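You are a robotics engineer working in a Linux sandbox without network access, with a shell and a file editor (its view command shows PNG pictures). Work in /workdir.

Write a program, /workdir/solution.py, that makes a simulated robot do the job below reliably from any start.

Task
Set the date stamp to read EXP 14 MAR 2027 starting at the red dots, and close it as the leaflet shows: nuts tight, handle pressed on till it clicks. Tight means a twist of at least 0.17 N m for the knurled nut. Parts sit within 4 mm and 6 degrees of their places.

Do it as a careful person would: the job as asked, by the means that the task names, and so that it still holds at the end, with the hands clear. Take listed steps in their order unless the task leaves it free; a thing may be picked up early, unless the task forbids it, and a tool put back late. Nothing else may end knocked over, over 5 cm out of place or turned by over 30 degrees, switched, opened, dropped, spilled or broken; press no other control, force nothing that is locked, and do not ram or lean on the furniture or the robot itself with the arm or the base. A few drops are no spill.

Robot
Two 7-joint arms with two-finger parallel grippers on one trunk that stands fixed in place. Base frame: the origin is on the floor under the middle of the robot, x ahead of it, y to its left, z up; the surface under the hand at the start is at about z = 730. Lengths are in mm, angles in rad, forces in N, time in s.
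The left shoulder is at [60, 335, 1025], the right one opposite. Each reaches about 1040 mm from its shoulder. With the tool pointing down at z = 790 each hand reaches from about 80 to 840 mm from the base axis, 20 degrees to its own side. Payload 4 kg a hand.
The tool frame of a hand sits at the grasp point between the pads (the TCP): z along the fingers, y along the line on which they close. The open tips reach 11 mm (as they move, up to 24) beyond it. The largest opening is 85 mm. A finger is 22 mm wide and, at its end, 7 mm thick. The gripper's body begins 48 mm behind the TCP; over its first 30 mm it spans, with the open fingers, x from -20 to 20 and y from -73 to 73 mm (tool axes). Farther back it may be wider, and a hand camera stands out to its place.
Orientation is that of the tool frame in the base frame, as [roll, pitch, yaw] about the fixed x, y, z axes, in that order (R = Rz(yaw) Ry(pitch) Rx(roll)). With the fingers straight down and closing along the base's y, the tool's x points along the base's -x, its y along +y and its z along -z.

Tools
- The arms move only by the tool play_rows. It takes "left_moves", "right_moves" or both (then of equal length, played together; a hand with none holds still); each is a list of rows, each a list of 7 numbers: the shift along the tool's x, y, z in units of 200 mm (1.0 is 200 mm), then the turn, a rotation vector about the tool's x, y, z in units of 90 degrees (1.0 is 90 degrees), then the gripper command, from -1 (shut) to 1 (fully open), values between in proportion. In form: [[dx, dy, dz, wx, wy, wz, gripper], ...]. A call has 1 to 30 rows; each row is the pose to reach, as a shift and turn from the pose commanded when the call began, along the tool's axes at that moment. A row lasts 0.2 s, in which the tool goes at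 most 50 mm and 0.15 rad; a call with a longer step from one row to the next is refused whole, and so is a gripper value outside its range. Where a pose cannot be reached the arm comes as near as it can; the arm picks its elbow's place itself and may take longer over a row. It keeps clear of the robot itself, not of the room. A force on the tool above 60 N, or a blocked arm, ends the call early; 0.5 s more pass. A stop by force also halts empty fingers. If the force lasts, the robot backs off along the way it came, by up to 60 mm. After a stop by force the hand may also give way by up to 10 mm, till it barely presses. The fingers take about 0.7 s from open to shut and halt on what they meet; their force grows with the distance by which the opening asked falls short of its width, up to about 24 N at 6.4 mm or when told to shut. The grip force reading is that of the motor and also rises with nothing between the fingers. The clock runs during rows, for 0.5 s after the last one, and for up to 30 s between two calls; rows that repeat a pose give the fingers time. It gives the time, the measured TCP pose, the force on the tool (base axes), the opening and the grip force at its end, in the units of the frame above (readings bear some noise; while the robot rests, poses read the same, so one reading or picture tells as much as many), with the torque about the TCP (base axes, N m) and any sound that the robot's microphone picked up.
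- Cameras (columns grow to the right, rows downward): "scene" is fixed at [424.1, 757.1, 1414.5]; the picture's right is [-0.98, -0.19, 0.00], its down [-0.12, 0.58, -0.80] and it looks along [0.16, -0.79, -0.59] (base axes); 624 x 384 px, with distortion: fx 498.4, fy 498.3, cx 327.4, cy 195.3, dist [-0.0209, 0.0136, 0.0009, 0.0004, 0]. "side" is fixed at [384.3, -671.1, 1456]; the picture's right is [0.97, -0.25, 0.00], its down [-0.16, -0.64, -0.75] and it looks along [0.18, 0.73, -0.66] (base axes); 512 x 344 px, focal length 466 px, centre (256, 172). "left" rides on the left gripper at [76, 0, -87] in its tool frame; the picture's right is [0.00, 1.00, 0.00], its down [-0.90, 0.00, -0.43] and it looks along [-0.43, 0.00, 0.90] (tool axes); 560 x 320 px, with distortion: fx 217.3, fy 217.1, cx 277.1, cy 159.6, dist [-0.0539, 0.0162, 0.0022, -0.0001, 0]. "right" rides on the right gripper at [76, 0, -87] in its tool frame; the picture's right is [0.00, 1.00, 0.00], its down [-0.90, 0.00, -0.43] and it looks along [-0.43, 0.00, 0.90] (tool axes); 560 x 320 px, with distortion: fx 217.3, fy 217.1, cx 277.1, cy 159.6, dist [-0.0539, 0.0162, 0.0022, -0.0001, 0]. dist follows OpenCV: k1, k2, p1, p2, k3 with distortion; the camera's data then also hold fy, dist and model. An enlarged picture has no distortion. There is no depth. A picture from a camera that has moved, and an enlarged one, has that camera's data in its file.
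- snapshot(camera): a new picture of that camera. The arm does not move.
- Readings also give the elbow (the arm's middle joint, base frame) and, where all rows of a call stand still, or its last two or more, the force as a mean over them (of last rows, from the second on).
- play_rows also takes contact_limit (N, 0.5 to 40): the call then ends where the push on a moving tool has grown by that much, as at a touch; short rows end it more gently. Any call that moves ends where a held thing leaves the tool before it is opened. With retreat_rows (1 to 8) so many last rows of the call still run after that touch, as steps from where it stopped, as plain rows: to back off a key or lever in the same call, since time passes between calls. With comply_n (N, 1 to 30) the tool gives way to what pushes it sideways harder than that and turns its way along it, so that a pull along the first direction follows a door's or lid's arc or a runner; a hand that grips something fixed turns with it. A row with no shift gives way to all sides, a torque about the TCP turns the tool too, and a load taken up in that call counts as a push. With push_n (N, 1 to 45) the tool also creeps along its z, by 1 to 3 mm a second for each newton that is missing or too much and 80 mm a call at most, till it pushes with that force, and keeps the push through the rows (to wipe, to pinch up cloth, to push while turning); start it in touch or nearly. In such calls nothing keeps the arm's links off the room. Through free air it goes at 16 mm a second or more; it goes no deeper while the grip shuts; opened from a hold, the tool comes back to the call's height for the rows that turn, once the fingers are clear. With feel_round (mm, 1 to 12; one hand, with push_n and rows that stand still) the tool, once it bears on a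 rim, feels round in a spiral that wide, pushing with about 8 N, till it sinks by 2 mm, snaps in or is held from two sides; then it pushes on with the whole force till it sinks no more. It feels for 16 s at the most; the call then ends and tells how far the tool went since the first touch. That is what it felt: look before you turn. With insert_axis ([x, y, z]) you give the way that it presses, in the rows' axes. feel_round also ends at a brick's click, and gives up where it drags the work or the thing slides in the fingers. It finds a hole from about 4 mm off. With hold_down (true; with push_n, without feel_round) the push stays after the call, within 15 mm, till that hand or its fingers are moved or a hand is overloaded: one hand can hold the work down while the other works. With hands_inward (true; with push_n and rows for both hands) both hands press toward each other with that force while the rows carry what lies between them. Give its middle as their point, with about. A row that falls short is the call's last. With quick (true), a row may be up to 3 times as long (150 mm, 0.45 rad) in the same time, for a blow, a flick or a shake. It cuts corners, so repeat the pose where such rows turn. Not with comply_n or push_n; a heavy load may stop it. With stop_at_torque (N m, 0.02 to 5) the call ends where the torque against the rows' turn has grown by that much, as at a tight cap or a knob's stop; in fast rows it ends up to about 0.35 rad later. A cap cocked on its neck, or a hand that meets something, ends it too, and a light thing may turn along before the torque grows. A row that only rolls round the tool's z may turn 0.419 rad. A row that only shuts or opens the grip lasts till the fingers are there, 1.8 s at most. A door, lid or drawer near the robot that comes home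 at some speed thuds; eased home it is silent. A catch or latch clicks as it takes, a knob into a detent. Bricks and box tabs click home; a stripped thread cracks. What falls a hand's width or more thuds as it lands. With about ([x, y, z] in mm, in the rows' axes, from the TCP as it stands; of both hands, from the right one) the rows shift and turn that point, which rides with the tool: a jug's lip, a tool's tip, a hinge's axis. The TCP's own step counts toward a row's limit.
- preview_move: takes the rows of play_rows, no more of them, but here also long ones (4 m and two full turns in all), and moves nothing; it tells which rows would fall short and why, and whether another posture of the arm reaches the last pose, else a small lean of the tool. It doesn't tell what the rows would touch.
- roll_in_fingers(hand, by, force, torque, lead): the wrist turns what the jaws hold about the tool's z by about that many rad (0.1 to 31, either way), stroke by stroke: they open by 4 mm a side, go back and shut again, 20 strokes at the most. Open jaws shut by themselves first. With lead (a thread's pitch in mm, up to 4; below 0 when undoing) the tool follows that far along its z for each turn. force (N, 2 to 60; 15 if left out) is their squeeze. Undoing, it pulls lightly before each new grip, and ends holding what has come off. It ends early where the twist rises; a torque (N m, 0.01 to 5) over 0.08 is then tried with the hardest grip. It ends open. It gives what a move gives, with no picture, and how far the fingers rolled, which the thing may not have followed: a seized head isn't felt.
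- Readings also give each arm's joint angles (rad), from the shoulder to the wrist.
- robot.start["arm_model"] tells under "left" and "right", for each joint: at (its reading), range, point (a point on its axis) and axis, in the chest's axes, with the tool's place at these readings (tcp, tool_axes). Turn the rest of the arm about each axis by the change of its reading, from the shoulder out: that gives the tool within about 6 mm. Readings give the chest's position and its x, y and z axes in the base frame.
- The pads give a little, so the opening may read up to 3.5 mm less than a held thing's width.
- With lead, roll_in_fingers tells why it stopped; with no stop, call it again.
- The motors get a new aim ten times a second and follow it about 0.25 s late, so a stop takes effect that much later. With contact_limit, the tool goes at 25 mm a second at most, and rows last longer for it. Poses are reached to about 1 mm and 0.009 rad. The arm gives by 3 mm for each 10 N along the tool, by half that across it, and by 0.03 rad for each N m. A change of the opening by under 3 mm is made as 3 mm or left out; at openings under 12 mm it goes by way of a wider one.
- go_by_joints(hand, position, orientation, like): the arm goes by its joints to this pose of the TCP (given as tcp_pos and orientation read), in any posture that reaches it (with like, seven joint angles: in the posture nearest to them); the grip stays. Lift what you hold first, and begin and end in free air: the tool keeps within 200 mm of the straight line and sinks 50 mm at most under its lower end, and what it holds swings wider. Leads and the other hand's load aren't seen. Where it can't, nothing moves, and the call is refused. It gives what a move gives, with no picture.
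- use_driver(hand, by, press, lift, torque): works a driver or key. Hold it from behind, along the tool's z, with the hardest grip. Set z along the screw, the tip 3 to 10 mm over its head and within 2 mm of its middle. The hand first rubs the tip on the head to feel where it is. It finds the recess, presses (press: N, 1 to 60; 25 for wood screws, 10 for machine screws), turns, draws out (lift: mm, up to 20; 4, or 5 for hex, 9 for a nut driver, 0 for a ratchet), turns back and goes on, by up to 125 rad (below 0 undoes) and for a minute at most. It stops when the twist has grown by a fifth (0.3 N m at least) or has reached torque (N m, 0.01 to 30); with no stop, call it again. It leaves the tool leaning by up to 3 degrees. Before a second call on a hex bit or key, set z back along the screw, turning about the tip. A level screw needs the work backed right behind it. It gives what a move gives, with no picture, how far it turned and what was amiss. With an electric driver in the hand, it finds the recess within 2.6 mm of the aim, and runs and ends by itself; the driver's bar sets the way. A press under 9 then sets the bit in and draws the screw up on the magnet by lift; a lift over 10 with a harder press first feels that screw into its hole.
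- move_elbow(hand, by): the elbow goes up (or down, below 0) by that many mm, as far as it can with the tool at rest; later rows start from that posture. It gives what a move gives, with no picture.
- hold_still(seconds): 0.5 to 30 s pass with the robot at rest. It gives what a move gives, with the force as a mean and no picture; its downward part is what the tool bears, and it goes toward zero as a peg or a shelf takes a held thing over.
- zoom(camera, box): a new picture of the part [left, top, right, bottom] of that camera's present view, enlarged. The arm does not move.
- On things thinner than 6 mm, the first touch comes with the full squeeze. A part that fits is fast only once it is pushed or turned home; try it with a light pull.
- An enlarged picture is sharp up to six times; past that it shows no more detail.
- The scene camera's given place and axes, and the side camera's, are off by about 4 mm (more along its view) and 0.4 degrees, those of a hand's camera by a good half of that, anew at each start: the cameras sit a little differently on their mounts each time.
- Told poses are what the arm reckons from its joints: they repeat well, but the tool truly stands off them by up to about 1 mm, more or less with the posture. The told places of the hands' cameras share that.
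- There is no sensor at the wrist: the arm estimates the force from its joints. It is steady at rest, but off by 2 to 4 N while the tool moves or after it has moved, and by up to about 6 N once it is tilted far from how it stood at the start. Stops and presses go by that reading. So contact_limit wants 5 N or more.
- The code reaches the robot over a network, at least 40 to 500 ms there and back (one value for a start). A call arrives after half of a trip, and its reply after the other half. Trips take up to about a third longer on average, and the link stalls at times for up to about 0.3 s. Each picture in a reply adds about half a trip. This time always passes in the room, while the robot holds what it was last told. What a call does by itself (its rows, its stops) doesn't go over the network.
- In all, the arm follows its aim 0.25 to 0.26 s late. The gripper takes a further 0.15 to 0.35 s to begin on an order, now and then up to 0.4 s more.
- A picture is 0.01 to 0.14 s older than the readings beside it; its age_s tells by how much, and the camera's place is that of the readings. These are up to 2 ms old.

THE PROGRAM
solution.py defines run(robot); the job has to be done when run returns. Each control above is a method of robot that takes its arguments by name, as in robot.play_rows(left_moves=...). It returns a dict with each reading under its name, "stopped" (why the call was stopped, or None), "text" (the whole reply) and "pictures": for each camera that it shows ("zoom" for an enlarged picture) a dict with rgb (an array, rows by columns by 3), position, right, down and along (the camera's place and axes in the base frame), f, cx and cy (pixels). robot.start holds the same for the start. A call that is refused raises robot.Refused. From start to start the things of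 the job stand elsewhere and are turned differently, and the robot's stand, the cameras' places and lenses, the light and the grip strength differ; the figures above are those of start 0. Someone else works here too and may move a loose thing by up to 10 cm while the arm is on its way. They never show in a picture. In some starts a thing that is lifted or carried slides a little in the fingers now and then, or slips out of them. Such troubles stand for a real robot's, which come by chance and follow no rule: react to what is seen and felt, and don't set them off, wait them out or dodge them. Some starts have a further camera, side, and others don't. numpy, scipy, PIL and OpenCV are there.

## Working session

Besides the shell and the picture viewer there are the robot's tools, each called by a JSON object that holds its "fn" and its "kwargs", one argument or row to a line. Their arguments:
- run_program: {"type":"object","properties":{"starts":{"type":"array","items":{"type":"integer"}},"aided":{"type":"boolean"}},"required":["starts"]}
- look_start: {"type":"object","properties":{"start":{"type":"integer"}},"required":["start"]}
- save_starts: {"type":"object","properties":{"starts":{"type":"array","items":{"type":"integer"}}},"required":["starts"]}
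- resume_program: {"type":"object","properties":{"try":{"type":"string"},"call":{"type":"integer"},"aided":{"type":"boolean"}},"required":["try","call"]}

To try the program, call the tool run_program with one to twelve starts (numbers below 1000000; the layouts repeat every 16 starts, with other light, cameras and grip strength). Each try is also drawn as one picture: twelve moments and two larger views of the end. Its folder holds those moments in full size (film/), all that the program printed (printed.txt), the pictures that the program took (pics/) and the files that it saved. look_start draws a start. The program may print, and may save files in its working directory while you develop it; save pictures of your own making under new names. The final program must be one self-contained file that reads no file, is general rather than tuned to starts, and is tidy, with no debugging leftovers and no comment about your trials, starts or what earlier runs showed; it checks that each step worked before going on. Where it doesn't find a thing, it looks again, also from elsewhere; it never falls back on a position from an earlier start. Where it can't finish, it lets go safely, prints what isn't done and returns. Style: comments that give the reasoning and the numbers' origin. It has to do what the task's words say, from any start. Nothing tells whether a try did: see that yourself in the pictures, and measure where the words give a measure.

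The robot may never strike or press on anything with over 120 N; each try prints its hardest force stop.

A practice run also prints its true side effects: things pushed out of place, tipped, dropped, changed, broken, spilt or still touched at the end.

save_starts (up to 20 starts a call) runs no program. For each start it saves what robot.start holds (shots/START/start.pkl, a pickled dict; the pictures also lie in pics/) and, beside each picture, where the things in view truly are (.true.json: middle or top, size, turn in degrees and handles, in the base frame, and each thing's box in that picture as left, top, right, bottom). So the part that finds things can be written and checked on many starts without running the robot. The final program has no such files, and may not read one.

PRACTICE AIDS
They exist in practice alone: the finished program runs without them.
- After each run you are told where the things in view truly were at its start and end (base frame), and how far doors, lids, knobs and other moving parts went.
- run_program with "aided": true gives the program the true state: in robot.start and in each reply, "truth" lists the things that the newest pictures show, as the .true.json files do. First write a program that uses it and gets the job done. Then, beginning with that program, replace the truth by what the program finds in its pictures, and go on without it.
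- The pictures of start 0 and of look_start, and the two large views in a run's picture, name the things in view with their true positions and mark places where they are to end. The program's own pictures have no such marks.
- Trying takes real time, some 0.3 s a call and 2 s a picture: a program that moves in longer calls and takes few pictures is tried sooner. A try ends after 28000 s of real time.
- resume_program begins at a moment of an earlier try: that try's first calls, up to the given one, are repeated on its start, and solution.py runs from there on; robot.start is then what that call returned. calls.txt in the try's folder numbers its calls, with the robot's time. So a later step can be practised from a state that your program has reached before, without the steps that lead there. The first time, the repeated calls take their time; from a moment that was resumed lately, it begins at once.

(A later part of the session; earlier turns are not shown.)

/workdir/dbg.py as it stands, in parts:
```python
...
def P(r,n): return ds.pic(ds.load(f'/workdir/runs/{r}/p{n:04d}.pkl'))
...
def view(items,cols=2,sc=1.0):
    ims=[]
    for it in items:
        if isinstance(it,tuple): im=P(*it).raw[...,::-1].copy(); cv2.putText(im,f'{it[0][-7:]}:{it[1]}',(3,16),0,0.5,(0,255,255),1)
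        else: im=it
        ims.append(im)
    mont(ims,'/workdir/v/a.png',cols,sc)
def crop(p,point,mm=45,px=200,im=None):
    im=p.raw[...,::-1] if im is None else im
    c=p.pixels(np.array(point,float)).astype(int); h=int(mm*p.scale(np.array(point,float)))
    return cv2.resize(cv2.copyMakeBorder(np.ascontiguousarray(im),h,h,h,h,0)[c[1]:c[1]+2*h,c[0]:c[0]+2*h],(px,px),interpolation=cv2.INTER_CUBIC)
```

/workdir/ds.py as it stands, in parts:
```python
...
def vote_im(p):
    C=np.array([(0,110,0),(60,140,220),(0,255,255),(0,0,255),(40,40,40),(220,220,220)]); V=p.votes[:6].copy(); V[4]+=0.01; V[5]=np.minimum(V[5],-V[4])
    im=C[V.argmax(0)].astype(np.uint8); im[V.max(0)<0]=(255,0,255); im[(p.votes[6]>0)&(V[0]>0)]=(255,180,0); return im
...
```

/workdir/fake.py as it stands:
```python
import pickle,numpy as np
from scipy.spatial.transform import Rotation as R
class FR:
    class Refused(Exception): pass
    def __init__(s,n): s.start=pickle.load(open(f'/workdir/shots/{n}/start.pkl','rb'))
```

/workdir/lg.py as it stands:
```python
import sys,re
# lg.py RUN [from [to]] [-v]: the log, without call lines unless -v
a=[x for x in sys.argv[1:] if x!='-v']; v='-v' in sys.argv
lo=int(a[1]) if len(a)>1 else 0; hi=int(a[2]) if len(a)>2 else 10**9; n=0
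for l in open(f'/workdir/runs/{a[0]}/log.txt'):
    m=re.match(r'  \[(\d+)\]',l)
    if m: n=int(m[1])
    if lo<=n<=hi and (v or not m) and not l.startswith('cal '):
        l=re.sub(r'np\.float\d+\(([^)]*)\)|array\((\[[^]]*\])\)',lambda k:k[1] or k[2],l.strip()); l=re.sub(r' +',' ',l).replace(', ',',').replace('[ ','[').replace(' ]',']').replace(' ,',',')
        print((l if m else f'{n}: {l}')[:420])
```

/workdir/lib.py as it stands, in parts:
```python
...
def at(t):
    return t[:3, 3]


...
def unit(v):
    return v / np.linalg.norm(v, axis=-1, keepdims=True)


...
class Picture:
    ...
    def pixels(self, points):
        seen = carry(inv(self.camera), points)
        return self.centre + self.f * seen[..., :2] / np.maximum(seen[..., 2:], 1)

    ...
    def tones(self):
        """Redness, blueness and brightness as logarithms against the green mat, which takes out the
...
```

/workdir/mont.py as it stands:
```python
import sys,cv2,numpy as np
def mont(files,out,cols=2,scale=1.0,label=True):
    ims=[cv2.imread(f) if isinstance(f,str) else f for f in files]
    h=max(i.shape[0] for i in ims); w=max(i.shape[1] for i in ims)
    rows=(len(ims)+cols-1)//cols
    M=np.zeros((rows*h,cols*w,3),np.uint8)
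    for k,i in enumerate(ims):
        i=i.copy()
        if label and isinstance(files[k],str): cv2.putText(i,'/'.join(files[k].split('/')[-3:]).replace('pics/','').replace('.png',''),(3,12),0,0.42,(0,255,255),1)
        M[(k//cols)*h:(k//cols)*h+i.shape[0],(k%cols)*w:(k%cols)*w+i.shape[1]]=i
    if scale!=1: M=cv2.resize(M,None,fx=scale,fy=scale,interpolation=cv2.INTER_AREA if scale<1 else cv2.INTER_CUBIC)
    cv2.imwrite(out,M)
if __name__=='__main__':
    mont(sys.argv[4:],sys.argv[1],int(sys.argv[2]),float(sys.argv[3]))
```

```bash
cd /workdir && for r in 035_start9{2,3,5,6,7,9} 035_start10{0,1,2,3} 040_start{104,105,107,110,114} 041_start{117,124,127}; do python3 lg.py $r | sed -n '/done 8/,/done 9/p' | awk -v r=$r '/pick/{p=$4" "$(NF-6)" "$(NF-5)" "$(NF-3)" "$(NF-2)" "$(NF-1)} /held/{h=$3} /local/{l=$3" "$4} /seat/{n++; s=$0; if(n==1)f=$3" "$4" "$5} /check/{c=$3} END{if(n>1)print r, n, p,"|", substr(h,1,14), "|", l, "|", f,"|",s,"|",substr(c,1,14)}' | sed -E 's/[0-9]+: //g' ; done | cut -c1-210; echo; for r in 040_start{104,107,115} 041_start{116,124}; do python3 lg.py $r | sed -n '/done 9/,/done 10/p' | awk -v r=$r '/pick/{p=$4} /held/{h=$3} /local/{l=$3" "$4} /seat/{n++; s=$0; z=z" "$5} END{print r, n, p,"|", h, "|", l, "|",s,z}' | sed -E 's/[0-9]+: //g' ; done | cut -c1-250
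```

```text
035_start95 3 right [47. 0.] [5.5 0. 26.5] | ([-0.03,0.,0.] | [-1.27 0.61 | [-0.65 0.23 12.2] | seat [-0.15 0.62 0.3] [0. 0.9 0.] | ([0.87,1.68,0.
035_start103 2 right [91. 0.] [5.5 0. 26.5] | ([0.09,0.,0.], | [-0.76 0.52 | [-0.8 0.64 13.7] | seat [0.29 0.23 0.6] [0. -0.9 0.] | ([0.96,-0.04,0
040_start104 2 right [-23. 0.] [5.5 0. 26.5] | ([0.86,-0.,0.] | [-0.51 0.44 | [-0.16 0.47 13.4] | seat [0.14 0.37 0.4] [0. -0.9 0.] | ([1.46,0.31,0.
040_start105 13 right [2. 0.] [5.5 0. 26.5] | ([-1.24,0.68,0 | [0.23 0.19 | [-0.19 0.63 16.] | seat [-0.09 0.34 2.4] [-1.5 0.9 0.] | ([1.45,1.07,0.
040_start107 8 left [-0. 0.] [5.5 0. 26.5] | ([0.77,-0.,0.] | [-0.7 -0.76 | [0.39 0.18 12.5] | seat [-1.21 -0.42 0.3] [1.5 0.9 0.] | ([0.89,0.35,0.
040_start110 2 right [53. 0.] [5.5 0. 26.5] | ([-0.13,-0.,-0 | [-1.81 -0.16 | [-0.24 0.25 13.7] | seat [-0.35 -0.35 0.8] [0. -0.9 0.] | ([0.26,-0.83,0
040_start114 12 right [25. 0.] [5.5 0. 26.5] | ([0.37,-0.,0.] | [0.79 -0.1 | [-0.53 0.71 13.3] | seat [0.57 0.71 7.8] [-1.5 -0.9 0.] | ([-0.55,0.17,0
041_start117 5 right [47. 0.] [5.5 0. 26.5] | ([-1.69,1.14,0 | [1.09 0.5 | [-0.43 0.32 15.29] | seat [-0.93 0.12 2.49] [0. 1.7 0.] | ([1.6,0.4,0.],
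041_start124 4 right [-0. 4.] [-3.6 0. 26.8] | ([0.48,0.,-0.] | [1.21 -0.78 | [0.62 0.28 13.8] | seat [-0.09 0.28 0.8] [0. -1.7 0.] | ([-0.67,-0.65,
041_start127 2 right [47. 0.] [5.5 0. 26.5] | ([0.57,-0.,0.] | [1.11 -0.98 | [-0.65 1.42 13.2] | seat [-0.26 0.22 0.5] [0. -0.9 0.] | ([0.36,0.08,0.

040_start104 6 right | ([-0.6,-0.64,0.],[-0.,0.,-0.21],0.69) | [-0.71 -1.06 | seat [-1.2 0.3 0.4] [0.5 0.8 0.]  10.3] 10.1] 10.3] 10.2] 10.1] 0.4]
040_start107 5 left | ([0.39,0.5,0.],[-0.,0.,0.05],0.74) | [0.78 -0.92 | seat [-0.08 -0.41 0.3] [-0.5 -0.8 0.]  10.3] 10.3] 10.3] 5.2] 0.3]
040_start115 13 right | ([-0.22,-1.65,0.01],[0.,-0.,0.08],0.7) | [0.09 -0.96 | seat [-1.76 0.66 0.3] [1.4 -0.8 0.]  10.4] 10.3] 10.4] 10.3] 10.4] 10.3] 10.3] 10.3] 10.] 10.1] 10.4] 10.2] 0.3]
041_start116 7 right | ([-0.18,-1.86,0.01],[0.,-0.,0.08],0.6) | [-0.61 0.41 | seat [-1.28 0.73 5.] [0.9 0. 0.]  26.6] 26.6] 26.5] 10.6] 10.6] 6.] 5.]
041_start124 13 right | ([-0.18,1.53,0.],[0.,0.,0.02],0.66) | [0.37 -0.69 | seat [0.88 -0.21 4.] [1.4 -0.8 0.]  10.5] 10.7] 10.4] 10.4] 10.4] 1.03e+01] 10.2] 10.1] 10.2] 10.1] 10.] 9.9] 4.]
```

{"fn": "run_program", "kwargs": {
  "starts": [120,122,913,941,904,98,110,108],
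  "aided": true
}}

```text
start 120: the program ran to its end; ended at 1743 s after 681 calls; force stops 0; side effects: none; picture: runs/047_start120/film.png
truly, at the start (base frame, mm): expiry type block middle [625.0, -116.0, 758.0], turned 45.0 degrees; figure one type block middle [503.0, 197.0, 758.0], turned 144.0 degrees; figure four type block middle [702.0, -368.0, 737.0], turned -123.0 degrees; march type block middle [792.0, 161.0, 758.0], turned 97.0 degrees; figure two type block middle [718.0, -305.0, 758.0], turned -119.0 degrees; figure zero type block middle [515.0, -165.0, 758.0], turned 154.0 degrees; figure two type block middle [498.0, 255.0, 758.0], turned -114.0 degrees; figure seven type block middle [580.0, 189.0, 758.0], turned 20.0 degrees; brass wedge middle [582.0, 69.0, 756.0], turned 156.0 degrees; clear back plate middle [790.0, -25.0, 755.0], turned -90.0 degrees; knurled nut middle [781.0, 260.0, 748.0], turned 176.0 degrees; knurled nut middle [727.0, 180.0, 748.0], turned -132.0 degrees; stamp handle middle [757.0, -255.0, 757.0], turned -28.0 degrees; may type block middle [555.0, -190.0, 758.0], turned -95.0 degrees; figure three type block middle [645.0, -265.0, 758.0], turned -90.0 degrees; figure five type block middle [565.0, 10.0, 758.0], turned -87.0 degrees
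truly, at the end (base frame, mm): expiry type block middle [695.0, 39.0, 760.0], turned -90.0 degrees; figure one type block middle [695.0, 18.0, 760.0], turned -90.0 degrees; figure four type block middle [695.0, 4.0, 760.0], turned -90.0 degrees; march type block middle [695.0, -17.0, 760.0], turned -90.0 degrees; figure two type block middle [696.0, -38.0, 760.0], turned -90.0 degrees; figure zero type block middle [696.0, -52.0, 760.0], turned -90.0 degrees; figure two type block middle [695.0, -67.0, 760.0], turned -90.0 degrees; figure seven type block middle [696.0, -81.0, 760.0], turned -90.0 degrees; brass wedge middle [696.0, -95.0, 763.0], turned -90.0 degrees; clear back plate middle [696.0, -25.0, 790.0], turned -90.0 degrees; knurled nut middle [696.0, -119.0, 793.0], turned 117.0 degrees; knurled nut middle [696.0, 69.0, 794.0], turned -138.0 degrees; stamp handle middle [696.0, -25.0, 822.0], turned -171.0 degrees
Setback: the tipped block has moved.
Setback: the tipped block has moved.
Setback: the 7 left the fingers.
The stamp is set to EXP 14 MAR 2027 and closed.

start 122: the program ran to its end; ended at 1827 s after 614 calls; force stops 0; side effects: none; picture: runs/047_start122/film.png
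truly, at the start (base frame, mm): expiry type block middle [607.0, -300.0, 746.0], turned 66.0 degrees; figure one type block middle [635.0, 311.0, 758.0], turned 81.0 degrees; figure four type block middle [605.0, -164.0, 758.0], turned -162.0 degrees; march type block middle [597.0, 178.0, 758.0], turned 130.0 degrees; figure two type block middle [632.0, 37.0, 758.0], turned 111.0 degrees; figure zero type block middle [503.0, -111.0, 758.0], turned -144.0 degrees; figure two type block middle [634.0, 107.0, 758.0], turned 123.0 degrees; figure seven type block middle [752.0, 147.0, 758.0], turned 104.0 degrees; brass wedge middle [565.0, -87.0, 756.0], turned -82.0 degrees; clear back plate middle [799.0, 80.0, 755.0], turned 89.0 degrees; knurled nut middle [817.0, 270.0, 748.0], turned 147.0 degrees; knurled nut middle [713.0, 219.0, 748.0], turned -17.0 degrees; stamp handle middle [739.0, -137.0, 757.0], turned -156.0 degrees; may type block middle [555.0, -140.0, 758.0], turned -95.0 degrees; figure three type block middle [645.0, -215.0, 758.0], turned -90.0 degrees; figure five type block middle [565.0, 60.0, 758.0], turned -87.0 degrees
truly, at the end (base frame, mm): expiry type block middle [695.0, 90.0, 760.0], turned -90.0 degrees; figure one type block middle [695.0, 69.0, 760.0], turned -90.0 degrees; figure four type block middle [696.0, 55.0, 760.0], turned -90.0 degrees; march type block middle [695.0, 34.0, 760.0], turned -90.0 degrees; figure two type block middle [695.0, 13.0, 760.0], turned -90.0 degrees; figure zero type block middle [696.0, -1.0, 760.0], turned -90.0 degrees; figure two type block middle [696.0, -15.0, 760.0], turned -90.0 degrees; figure seven type block middle [696.0, -29.0, 760.0], turned -90.0 degrees; brass wedge middle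 [695.0, -45.0, 763.0], turned -90.0 degrees; clear back plate middle [696.0, 25.0, 790.0], turned 90.0 degrees; knurled nut middle [695.0, -68.0, 793.0], turned 98.0 degrees; knurled nut middle [695.0, 120.0, 794.0], turned -19.0 degrees; stamp handle middle [696.0, 25.0, 822.0], turned 144.0 degrees
Setback: the wedge left the fingers.
The stamp is set to EXP 14 MAR 2027 and closed.

start 913: the program ran to its end; ended at 1768 s after 628 calls; force stops 0; side effects: none; picture: runs/047_start913/film.png
truly, at the start (base frame, mm): expiry type block middle [622.0, -56.0, 758.0], turned -158.0 degrees; figure one type block middle [623.0, 222.0, 758.0], turned 58.0 degrees; figure four type block middle [782.0, 224.0, 758.0], turned -84.0 degrees; march type block middle [571.0, 200.0, 758.0], turned -47.0 degrees; figure two type block middle [742.0, -30.0, 758.0], turned -9.0 degrees; figure zero type block middle [607.0, 23.0, 758.0], turned -148.0 degrees; figure two type block middle [613.0, 74.0, 758.0], turned 50.0 degrees; figure seven type block middle [559.0, 280.0, 758.0], turned 32.0 degrees; brass wedge middle [511.0, 125.0, 756.0], turned 118.0 degrees; clear back plate middle [790.0, 75.0, 755.0], turned -90.0 degrees; knurled nut middle [709.0, 316.0, 748.0], turned -179.0 degrees; knurled nut middle [745.0, 245.0, 748.0], turned -90.0 degrees; stamp handle middle [703.0, -163.0, 757.0], turned -149.0 degrees; may type block middle [555.0, -90.0, 758.0], turned -95.0 degrees; figure five type block middle [565.0, 110.0, 758.0], turned -87.0 degrees; figure three type block middle [645.0, -165.0, 758.0], turned -90.0 degrees
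truly, at the end (base frame, mm): expiry type block middle [695.0, 138.0, 760.0], turned -90.0 degrees; figure one type block middle [695.0, 117.0, 760.0], turned -90.0 degrees; figure four type block middle [695.0, 103.0, 760.0], turned -90.0 degrees; march type block middle [695.0, 82.0, 760.0], turned -90.0 degrees; figure two type block middle [694.0, 33.0, 760.0], turned -90.0 degrees; figure zero type block middle [695.0, 47.0, 760.0], turned -90.0 degrees; figure two type block middle [695.0, 61.0, 760.0], turned -90.0 degrees; figure seven type block middle [694.0, 19.0, 760.0], turned -90.0 degrees; brass wedge middle [695.0, 4.0, 763.0], turned -90.0 degrees; clear back plate middle [695.0, 74.0, 790.0], turned -91.0 degrees; knurled nut middle [694.0, -20.0, 793.0], turned 129.0 degrees; knurled nut middle [696.0, 168.0, 794.0], turned -36.0 degrees; stamp handle middle [695.0, 74.0, 822.0], turned 166.0 degrees
Setback: the wedge left the fingers.
Setback: the plate has moved.
Setback: the handle left the fingers.
The stamp is set to EXP 14 MAR 2027 and closed.

start 941: the program ran to its end; ended at 1414 s after 553 calls; force stops 0; side effects: none; picture: runs/047_start941/film.png
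truly, at the start (base frame, mm): expiry type block middle [597.0, 27.0, 758.0], turned 9.0 degrees; figure one type block middle [724.0, 136.0, 758.0], turned -80.0 degrees; figure four type block middle [542.0, -133.0, 758.0], turned 76.0 degrees; march type block middle [707.0, 175.0, 758.0], turned 100.0 degrees; figure two type block middle [692.0, -259.0, 758.0], turned -99.0 degrees; figure zero type block middle [511.0, -222.0, 758.0], turned 174.0 degrees; figure two type block middle [567.0, -53.0, 758.0], turned 37.0 degrees; figure seven type block middle [632.0, -180.0, 758.0], turned -110.0 degrees; brass wedge middle [569.0, 119.0, 756.0], turned 168.0 degrees; clear back plate middle [799.0, -266.0, 755.0], turned -89.0 degrees; knurled nut middle [761.0, 177.0, 748.0], turned 133.0 degrees; knurled nut middle [788.0, 96.0, 748.0], turned 110.0 degrees; stamp handle middle [738.0, -299.0, 757.0], turned 156.0 degrees; may type block middle [555.0, -290.0, 758.0], turned -95.0 degrees; figure three type block middle [645.0, -365.0, 758.0], turned -90.0 degrees; figure five type block middle [565.0, -90.0, 758.0], turned -87.0 degrees
truly, at the end (base frame, mm): expiry type block middle [696.0, -60.0, 760.0], turned -90.0 degrees; figure one type block middle [696.0, -81.0, 760.0], turned -90.0 degrees; figure four type block middle [696.0, -95.0, 760.0], turned -90.0 degrees; march type block middle [695.0, -116.0, 760.0], turned -90.0 degrees; figure two type block middle [695.0, -137.0, 760.0], turned -90.0 degrees; figure zero type block middle [695.0, -151.0, 760.0], turned -90.0 degrees; figure two type block middle [696.0, -166.0, 760.0], turned -90.0 degrees; figure seven type block middle [696.0, -180.0, 760.0], turned -90.0 degrees; brass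 wedge middle [696.0, -195.0, 763.0], turned -90.0 degrees; clear back plate middle [696.0, -124.0, 790.0], turned -90.0 degrees; knurled nut middle [696.0, -218.0, 793.0], turned 69.0 degrees; knurled nut middle [696.0, -30.0, 794.0], turned 133.0 degrees; stamp handle middle [696.0, -124.0, 822.0], turned -173.0 degrees
Setback: the right arm found no clear way.
The stamp is set to EXP 14 MAR 2027 and closed.

start 904: the program ran to its end; ended at 1608 s after 624 calls; force stops 0; side effects: none; picture: runs/047_start904/film.png
truly, at the start (base frame, mm): expiry type block middle [625.0, -116.0, 758.0], turned 45.0 degrees; figure one type block middle [503.0, 197.0, 758.0], turned 144.0 degrees; figure four type block middle [702.0, -368.0, 737.0], turned -123.0 degrees; march type block middle [792.0, 161.0, 758.0], turned 97.0 degrees; figure two type block middle [718.0, -305.0, 758.0], turned -119.0 degrees; figure zero type block middle [515.0, -165.0, 758.0], turned 154.0 degrees; figure two type block middle [498.0, 255.0, 758.0], turned -114.0 degrees; figure seven type block middle [580.0, 189.0, 758.0], turned 20.0 degrees; brass wedge middle [582.0, 69.0, 756.0], turned 156.0 degrees; clear back plate middle [790.0, -25.0, 755.0], turned -90.0 degrees; knurled nut middle [781.0, 260.0, 748.0], turned 176.0 degrees; knurled nut middle [727.0, 180.0, 748.0], turned -132.0 degrees; stamp handle middle [757.0, -255.0, 757.0], turned -28.0 degrees; may type block middle [555.0, -190.0, 758.0], turned -95.0 degrees; figure three type block middle [645.0, -265.0, 758.0], turned -90.0 degrees; figure five type block middle [565.0, 10.0, 758.0], turned -87.0 degrees
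truly, at the end (base frame, mm): expiry type block middle [695.0, 40.0, 760.0], turned -90.0 degrees; figure one type block middle [695.0, 18.0, 760.0], turned -90.0 degrees; figure four type block middle [695.0, 4.0, 760.0], turned -90.0 degrees; march type block middle [695.0, -17.0, 760.0], turned -90.0 degrees; figure two type block middle [694.0, -38.0, 760.0], turned -90.0 degrees; figure zero type block middle [695.0, -52.0, 760.0], turned -90.0 degrees; figure two type block middle [695.0, -66.0, 760.0], turned -90.0 degrees; figure seven type block middle [695.0, -80.0, 760.0], turned -90.0 degrees; brass wedge middle [695.0, -94.0, 763.0], turned -90.0 degrees; clear back plate middle [695.0, -24.0, 790.0], turned -91.0 degrees; knurled nut middle [694.0, -118.0, 793.0], turned 118.0 degrees; knurled nut middle [695.0, 70.0, 794.0], turned -126.0 degrees; stamp handle middle [695.0, -24.0, 822.0], turned 124.0 degrees
Setback: the tipped block has moved.
The stamp is set to EXP 14 MAR 2027 and closed.

start 98: the program ran to its end; ended at 1679 s after 633 calls; force stops 0; side effects: none; picture: runs/047_start98/film.png
truly, at the start (base frame, mm): expiry type block middle [513.0, -263.0, 758.0], turned -21.0 degrees; figure one type block middle [625.0, 120.0, 758.0], turned -44.0 degrees; figure four type block middle [607.0, -106.0, 758.0], turned 66.0 degrees; march type block middle [507.0, 66.0, 758.0], turned 164.0 degrees; figure two type block middle [629.0, 78.0, 758.0], turned -68.0 degrees; figure zero type block middle [508.0, -100.0, 758.0], turned -172.0 degrees; figure two type block middle [720.0, 337.0, 745.0], turned -90.0 degrees; figure seven type block middle [794.0, 208.0, 758.0], turned 53.0 degrees; brass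 wedge middle [496.0, -219.0, 756.0], turned -155.0 degrees; clear back plate middle [749.0, 11.0, 755.0], turned -86.0 degrees; knurled nut middle [807.0, 272.0, 748.0], turned 15.0 degrees; knurled nut middle [716.0, 197.0, 748.0], turned -115.0 degrees; stamp handle middle [714.0, -143.0, 757.0], turned 77.0 degrees; figure five type block middle [565.0, 60.0, 758.0], turned -87.0 degrees; may type block middle [555.0, -140.0, 758.0], turned -95.0 degrees; stamp frame middle [695.0, 25.0, 772.0], turned -90.0 degrees
truly, at the end (base frame, mm): expiry type block middle [696.0, 90.0, 760.0], turned -90.0 degrees; figure one type block middle [696.0, 69.0, 760.0], turned -90.0 degrees; figure four type block middle [695.0, 55.0, 760.0], turned -90.0 degrees; march type block middle [695.0, 34.0, 760.0], turned -90.0 degrees; figure two type block middle [695.0, 13.0, 760.0], turned -90.0 degrees; figure zero type block middle [695.0, -1.0, 760.0], turned -90.0 degrees; figure two type block middle [695.0, -16.0, 760.0], turned -90.0 degrees; figure seven type block middle [695.0, -30.0, 760.0], turned -90.0 degrees; brass wedge middle [695.0, -45.0, 763.0], turned -90.0 degrees; clear back plate middle [696.0, 26.0, 790.0], turned -90.0 degrees; knurled nut middle [696.0, -68.0, 793.0], turned -19.0 degrees; knurled nut middle [695.0, 120.0, 794.0], turned -120.0 degrees; stamp handle middle [696.0, 26.0, 822.0], turned 172.0 degrees
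Setback: the EXP has slid in the fingers.
Setback: the EXP left the fingers.
Setback: the 2 is not where it was.
Setback: the handle left the fingers.
The stamp is set to EXP 14 MAR 2027 and closed.

start 110: the program ran to its end; ended at 2181 s after 866 calls; force stops 0; side effects: none; picture: runs/047_start110/film.png
truly, at the start (base frame, mm): expiry type block middle [787.0, -149.0, 758.0], turned -12.0 degrees; figure one type block middle [682.0, 273.0, 758.0], turned -5.0 degrees; figure four type block middle [499.0, 10.0, 758.0], turned 113.0 degrees; march type block middle [637.0, 39.0, 758.0], turned -27.0 degrees; figure two type block middle [562.0, 77.0, 758.0], turned -21.0 degrees; figure zero type block middle [504.0, 223.0, 758.0], turned -23.0 degrees; figure two type block middle [741.0, 158.0, 758.0], turned -122.0 degrees; figure seven type block middle [711.0, 354.0, 758.0], turned 29.0 degrees; brass wedge middle [712.0, -206.0, 756.0], turned -129.0 degrees; clear back plate middle [790.0, 75.0, 755.0], turned -90.0 degrees; knurled nut middle [727.0, 261.0, 748.0], turned -20.0 degrees; knurled nut middle [743.0, 212.0, 748.0], turned -155.0 degrees; stamp handle middle [724.0, -161.0, 757.0], turned -53.0 degrees; may type block middle [555.0, -90.0, 758.0], turned -95.0 degrees; figure three type block middle [645.0, -165.0, 758.0], turned -90.0 degrees; figure five type block middle [565.0, 110.0, 758.0], turned -87.0 degrees
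truly, at the end (base frame, mm): expiry type block middle [696.0, 138.0, 760.0], turned -90.0 degrees; figure one type block middle [695.0, 117.0, 760.0], turned -90.0 degrees; figure four type block middle [695.0, 103.0, 760.0], turned -90.0 degrees; march type block middle [695.0, 82.0, 760.0], turned -90.0 degrees; figure two type block middle [694.0, 32.0, 760.0], turned -90.0 degrees; figure zero type block middle [694.0, 47.0, 760.0], turned -90.0 degrees; figure two type block middle [694.0, 61.0, 760.0], turned -90.0 degrees; figure seven type block middle [694.0, 18.0, 760.0], turned -90.0 degrees; brass wedge middle [694.0, 4.0, 763.0], turned -90.0 degrees; clear back plate middle [695.0, 74.0, 790.0], turned -91.0 degrees; knurled nut middle [694.0, -19.0, 793.0], turned -54.0 degrees; knurled nut middle [696.0, 169.0, 794.0], turned -159.0 degrees; stamp handle middle [695.0, 74.0, 822.0], turned -128.0 degrees
Setback: the 2 does not go into its place.
Setback: the wedge is not where it was.
Setback: the wedge is not where it was.
Setback: the wedge has moved.
Setback: the wedge is not where it was.
Setback: the wedge is not where it was.
The stamp is set to EXP 14 MAR 2027 and closed.

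start 108: the program ran to its end; ended at 1502 s after 570 calls; force stops 0; side effects: none; picture: runs/047_start108/film.png
truly, at the start (base frame, mm): expiry type block middle [669.0, -75.0, 758.0], turned -38.0 degrees; figure one type block middle [347.0, -9.0, 758.0], turned 160.0 degrees; figure four type block middle [465.0, 12.0, 758.0], turned -79.0 degrees; march type block middle [651.0, -124.0, 758.0], turned -137.0 degrees; figure two type block middle [884.0, 68.0, 758.0], turned -46.0 degrees; figure zero type block middle [512.0, -175.0, 758.0], turned -35.0 degrees; figure two type block middle [445.0, 88.0, 758.0], turned -31.0 degrees; figure seven type block middle [373.0, -118.0, 758.0], turned 34.0 degrees; brass wedge middle [834.0, -100.0, 756.0], turned 155.0 degrees; clear back plate middle [625.0, 90.0, 755.0], turned 0.0 degrees; knurled nut middle [367.0, 120.0, 748.0], turned -59.0 degrees; knurled nut middle [394.0, 47.0, 748.0], turned -175.0 degrees; stamp handle middle [853.0, 24.0, 757.0], turned 159.0 degrees; leaflet middle [625.0, 234.0, 875.0], turned 0.0 degrees; green work board middle [625.0, 70.0, 740.0], turned 0.0 degrees; figure five type block middle [590.0, -135.0, 758.0], turned 3.0 degrees
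truly, at the end (base frame, mm): expiry type block middle [561.0, -5.0, 760.0], turned 0.0 degrees; figure one type block middle [582.0, -5.0, 760.0], turned 0.0 degrees; figure four type block middle [596.0, -5.0, 760.0], turned 0.0 degrees; march type block middle [617.0, -5.0, 760.0], turned 0.0 degrees; figure two type block middle [666.0, -5.0, 760.0], turned 0.0 degrees; figure zero type block middle [652.0, -5.0, 760.0], turned 0.0 degrees; figure two type block middle [638.0, -5.0, 760.0], turned 0.0 degrees; figure seven type block middle [680.0, -5.0, 760.0], turned 0.0 degrees; brass wedge middle [695.0, -5.0, 763.0], turned 180.0 degrees; clear back plate middle [626.0, -4.0, 790.0], turned 0.0 degrees; knurled nut middle [719.0, -5.0, 793.0], turned -81.0 degrees; knurled nut middle [531.0, -4.0, 794.0], turned -150.0 degrees; stamp handle middle [626.0, -4.0, 822.0], turned -145.0 degrees; door lever middle [38.0, 522.0, 1021.0], turned to -0.0 degrees (shut 0.0, open 40.0)
truly, parts that move: door lever turns from 0 (shut) to 40 (open) degrees: -0 at the start, -0 to -0 on the way, -0 at the end
The stamp is set to EXP 14 MAR 2027 and closed.
```

```bash
cd /workdir && cp -r src src_047 && python3 lg.py 047_start110 | sed -n '/done 8/,/done 9/p' | sed -E 's/(stock).*(wedge[^ ]*).*/\1 \2/; s/stock [^w].*/stock -/' | cut -c1-160; python3 lg.py 047_start110 | grep -B14 -m1 "does not go" | cut -c1-150
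```

```text
379: == done 8 at call 379
381: stock -
381: MISSED the wedge is not where it was
390: stock -
419: stock wedge[712,-203,757]/0:0.43
421: stock -
421: MISSED the wedge is not where it was
430: stock -
461: stock wedge[711,-203,757]/0:0.42
463: stock wedge[714,-212,750]/90:0.62
463: faces [0.29,0.18,0.29,0.15,0.24,0.24,0.27,0.19,0.26,0.11,0.21,0.26,0.33,0.13,0.33,0.13]
469: faces [0.24,0.21,0.24,0.24,0.26,0.22,0.23,0.2,0.27,0.19,0.3,0.25,0.18,0.22,0.19,0.21]
469: views ([710.,-205.8,757.8],70,0.54) ([711.9,-204.7,758.8],97,0.52) None
471: stock -
471: pick handle right [724.4 -160.8 758.9] [735.2 -146.2 777.6] [-126. 6.] 52.0 [-16.7 0. 20.] 1.12
475: seen ([-1.78,-0.17,0.],0.07,0.85)
478: seen ([-0.69,-0.26,0.],0.15,0.7)
480: lift [0. 0. 50.] [0. 0. 0.]
481: put [595.7 -5.8 758.9] [90. 6.]
515: stock wedge[714,-205,757]/0:0.31
545: stock wedge[714,-205,757]/180:0.30
547: stock wedge[715,-210,750]/90:0.64
547: faces [0.43,0.94,0.43,0.94,0.36,0.28,0.42,0.41,0.36,0.47,0.42,0.5,0.4,0.73,0.42,0.73]
553: faces [0.75,0.38,0.75,0.38,0.34,0.39,0.42,0.33,0.62,0.29,0.65,0.25,0.62,0.27,0.62,0.27]
553: views ([713.4,-205.9,755.],0,0.75) ([713.4,-205.9,755.],0,0.76) ([713.4,-205.9,755.],0,0.75)
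553: flat [713.5 -204.5 757.5]
553: pick wedge right [713.5 -204.5 757.5] [710.1 -208.8 784.] [52. 0.] 38.0 [5.5 0. 26.5] 0.56
557: seen ([-0.95,-1.73,0.],-0.07,0.99)
560: seen None
560: MISSED the wedge has moved
569: stock wedge[784,-176,757]/180:0.27
571: stock
571: MISSED the wedge is not where it was
577: stock
608: stock wedge[784,-174,757]/0:0.48
610: stock
610: MISSED the wedge is not where it was
619: stock -
650: stock wedge[784,-174,757]/0:0.47
652: stock wedge[784,-172,757]/0:0.98
652: faces [1.0,0.41,1.0,0.41,0.42,0.52,0.31,0.49,0.7,0.42,0.54,0.33,0.7,0.42,0.68,0.42]
658: faces [0.87,0.33,0.87,0.34,0.38,0.46,0.34,0.45,0.72,0.28,0.74,0.23,0.69,0.31,0.69,0.31]
658: views ([786.5,-176.,755.],0,0.87) ([786.4,-176.,755.],0,0.87) ([786.4,-176.,755.],0,0.87)
658: flat [785.6 -174.7 757.5]
658: pick wedge right [785.6 -174.7 757.5] [781.2 -180.5 783.5] [53. 4.] 38.0 [7.3 0. 26.1] 0.58
661: seen ([-0.71,-1.56,0.],-0.55,1.0)
664: seen ([0.53,0.29,0.],0.35,0.96)
666: lift [-0. 1. 50.] [-0. 1. 0.]
670: held ([1.17,0.,-0.],[0.,0.,0.],1.0)
671: local [-1.28 -0.8 0.] 0.82
676: seat [-0.02 0.32 0.49] [0 0 0]
680: check ([0.08,0.92,0.],0.88)
680: == done 9 at call 680
285: pick 2 left [596.7 -9.5 760.] [596.7 -15. 789.] [91. 0.] 38.0 [5.5 0. 29.] 0.57
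288: seen ([1.93,1.41,0.],0.06,0.98)
291: seen ([0.44,0.44,0.],-0.21,0.99)
293: lift [0. 0. 50.] [0. 0. 0.]
296: held ([-2.07,1.49,-0.01],[0.,0.,0.],0.92)
297: local [0.95 0.1 0.] 0.72
302: seat [0.35 0.84 3.51] [3.5 0. 0.]
305: seat [-0.15 0.44 3.21] [3.5 0.5 0.]
308: seat [0.24 -0.16 3.21] [3.5 -0.5 0.]
311: seat [0.35 0.22 3.21] [6 0 0]
314: seat [0.06 1.22 4.41] [6 1 0]
317: seat [0.25 0.52 4.61] [6 -1 0]
320: seat [0.46 -0.08 4.51] [6. 1.6 0.]
323: seat [-0.25 1.12 4.61] [6. -1.6 0.]
324: MISSED the 2 does not go into its place
```

```bash
cd /workdir && python3 lg.py 047_start120 | sed -n '/done 2/,/done 3/p' | sed -E 's/(stock).*(tipped block[^ ]*).*/\1 \2/' | cut -c1-160 | head -36
```

```text
124: == done 2 at call 124
127: stock tipped block[702,-368,738]/90:0.42
132: views ([702.5,-368.4,735.5],91,0.73) ([702.5,-367.8,735.4],93,0.71) ([703.4,-370.6,732.5],78,0.65)
132: flat [701.6 -369.2 737.8]
132: pick tipped block right [701.6 -369.2 737.8] [701.7 -371.7 758.8] [91. 0.] 38.0 [-21. 0. 2.5] 0.99
136: seen None
136: MISSED the tipped block has moved
142: stock tipped block[702,-367,738]/90:0.67
144: stock tipped block[702,-369,738]/90:0.82
152: views ([702.8,-368.3,735.8],89,0.84) ([703.5,-370.,734.9],84,0.8) ([702.7,-368.2,735.6],90,0.82)
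152: flat [701.6 -369.4 737.8]
152: pick tipped block right [701.6 -369.4 737.8] [701.6 -371.9 758.8] [-89. 0.] 38.0 [-21. 0. 2.5] 0.99
155: seen None
155: MISSED the tipped block has moved
161: stock tipped block[702,-368,738]/90:0.62
192: stock tipped block[703,-367,738]/90:0.71
194: stock tipped block[701,-368,738]/90:0.71
199: views ([702.,-368.8,736.4],86,0.84) ([701.9,-368.5,736.2],91,0.83) ([702.,-368.5,736.4],91,0.84)
199: flat [700.9 -367.6 737.8]
199: pick tipped block right [700.9 -367.6 737.8] [695.4 -367.7 758.3] [1. 0.] 40.0 [-20.5 -5.5 0.] 0.46
203: seen ([1.31,-0.78,0.],0.72,0.63)
206: seen ([0.18,0.46,0.],-1.06,0.27)
209: lift [0. 0. 50.] [-0. 92. 0.]
210: put [594.8 -65.7 749.8] [0. 0.]
217: stock tipped block[593,-65,750]/90:0.95
223: views ([594.8,-65.2,747.4],91,0.86) ([595.,-65.2,747.2],95,0.88) ([594.9,-65.2,747.3],95,0.88)
223: flat [593.8 -66. 749.8]
223: pick tipped block right [593.8 -66. 749.8] [593.6 -89.3 770.6] [89. 45.] 38.0 [-20.9 0. 23.4] 0.41
226: seen ([1.06,-0.41,0.],-0.88,0.94)
229: seen ([-0.23,-0.06,0.],-0.05,0.79)
232: lift [0. 0. 50.] [0. 0. 0.]
233: put [634.5 -5.5 759.3] [135. 45.]
241: stock 4[635,-8,759]/0:0.99 wedge[583,67,757]/0:0.99
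241: pick 4 right [635.3 -8. 759.3] [639.2 -11.8 788.3] [135. 0.] 38.0 [5.5 0. 29.] 0.57
243: seen ([0.17,0.47,0.],0.24,0.99)
246: seen ([-0.45,0.5,0.],-0.43,0.99)
```

```bash
cd /workdir && python3 - <<'E'
from dbg import *
ims=[]
for n,pt in ((381,(712,-206,765)),(421,(712,-206,765)),(463,(712,-206,765)),(467,(712,-206,765)),(469,(712,-206,765)),(547,(712,-206,765)),(560,(712,-206,765)),(571,(784,-175,765)),(610,(784,-175,765)),(652,(784,-175,765))):
    try: p=P('047_start110',n)
    except Exception as e: print(n,'none'); continue
    a=crop(p,pt,35,200); cv2.putText(a,str(n),(3,16),0,0.5,(0,255,255),1); ims+=[a,crop(p,pt,35,200,ds.vote_im(p))]
    s=unit(at(p.camera)-pt); u=p.pixels(np.array(pt)+(0,0,5.)).astype(int); print(n,s,p.rgb[u[1],u[0]],p.tones[u[1],u[0]])
for n in (136,155,203,206):
    p=P('047_start120',n); pt=(702,-368,742); a=crop(p,pt,35,200); cv2.putText(a,str(n),(3,16),0,0.5,(0,255,255),1); ims+=[a,crop(p,pt,35,200,ds.vote_im(p))]
    u=p.pixels(np.array(pt)+(0,0,2.)).astype(int); print(n,p.rgb[u[1],u[0]],p.tones[u[1],u[0]])
view(ims,8,1)
E
```

```text
381 [-0.15  0.1   0.98] [254.75 254.33 254.85] [0.2  0.18 0.44]
421 [-0.35  0.01  0.93] [254.79 254.8  212.72] [0.21 0.   0.44]
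463 [-0.    0.53  0.85] [243.57 183.01  66.36] [ 0.49 -0.8   0.13]
467 none
469 [-0.51  0.01  0.86] [254.8  223.    81.34] [ 0.33 -0.8   0.34]
547 [0.01 0.52 0.85] [243.05 183.87  66.83] [ 0.48 -0.8   0.13]
560 [0.35 0.42 0.84] [51.52 65.69 56.72] [-0.    0.   -0.02]
571 [ 0. -0.  1.] [222.28 221.07 216.48] [0.21 0.12 0.77]
610 [-0.35  0.01  0.94] [254.91 254.9  145.63] [ 0.21 -0.37  0.45]
652 [-0.26  0.45  0.86] [254.62 229.48  84.98] [ 0.31 -0.78  0.42]
136 [222.32 164.85 101.42] [ 0.21 -0.34 -0.03]
155 [211.56 158.2   98.26] [ 0.2  -0.34  0.04]
203 [237.95 180.32 114.89] [ 0.44 -0.2   0.5 ]
206 [124.1   94.77  67.45] [ 0.41 -0.09 -0.08]
```

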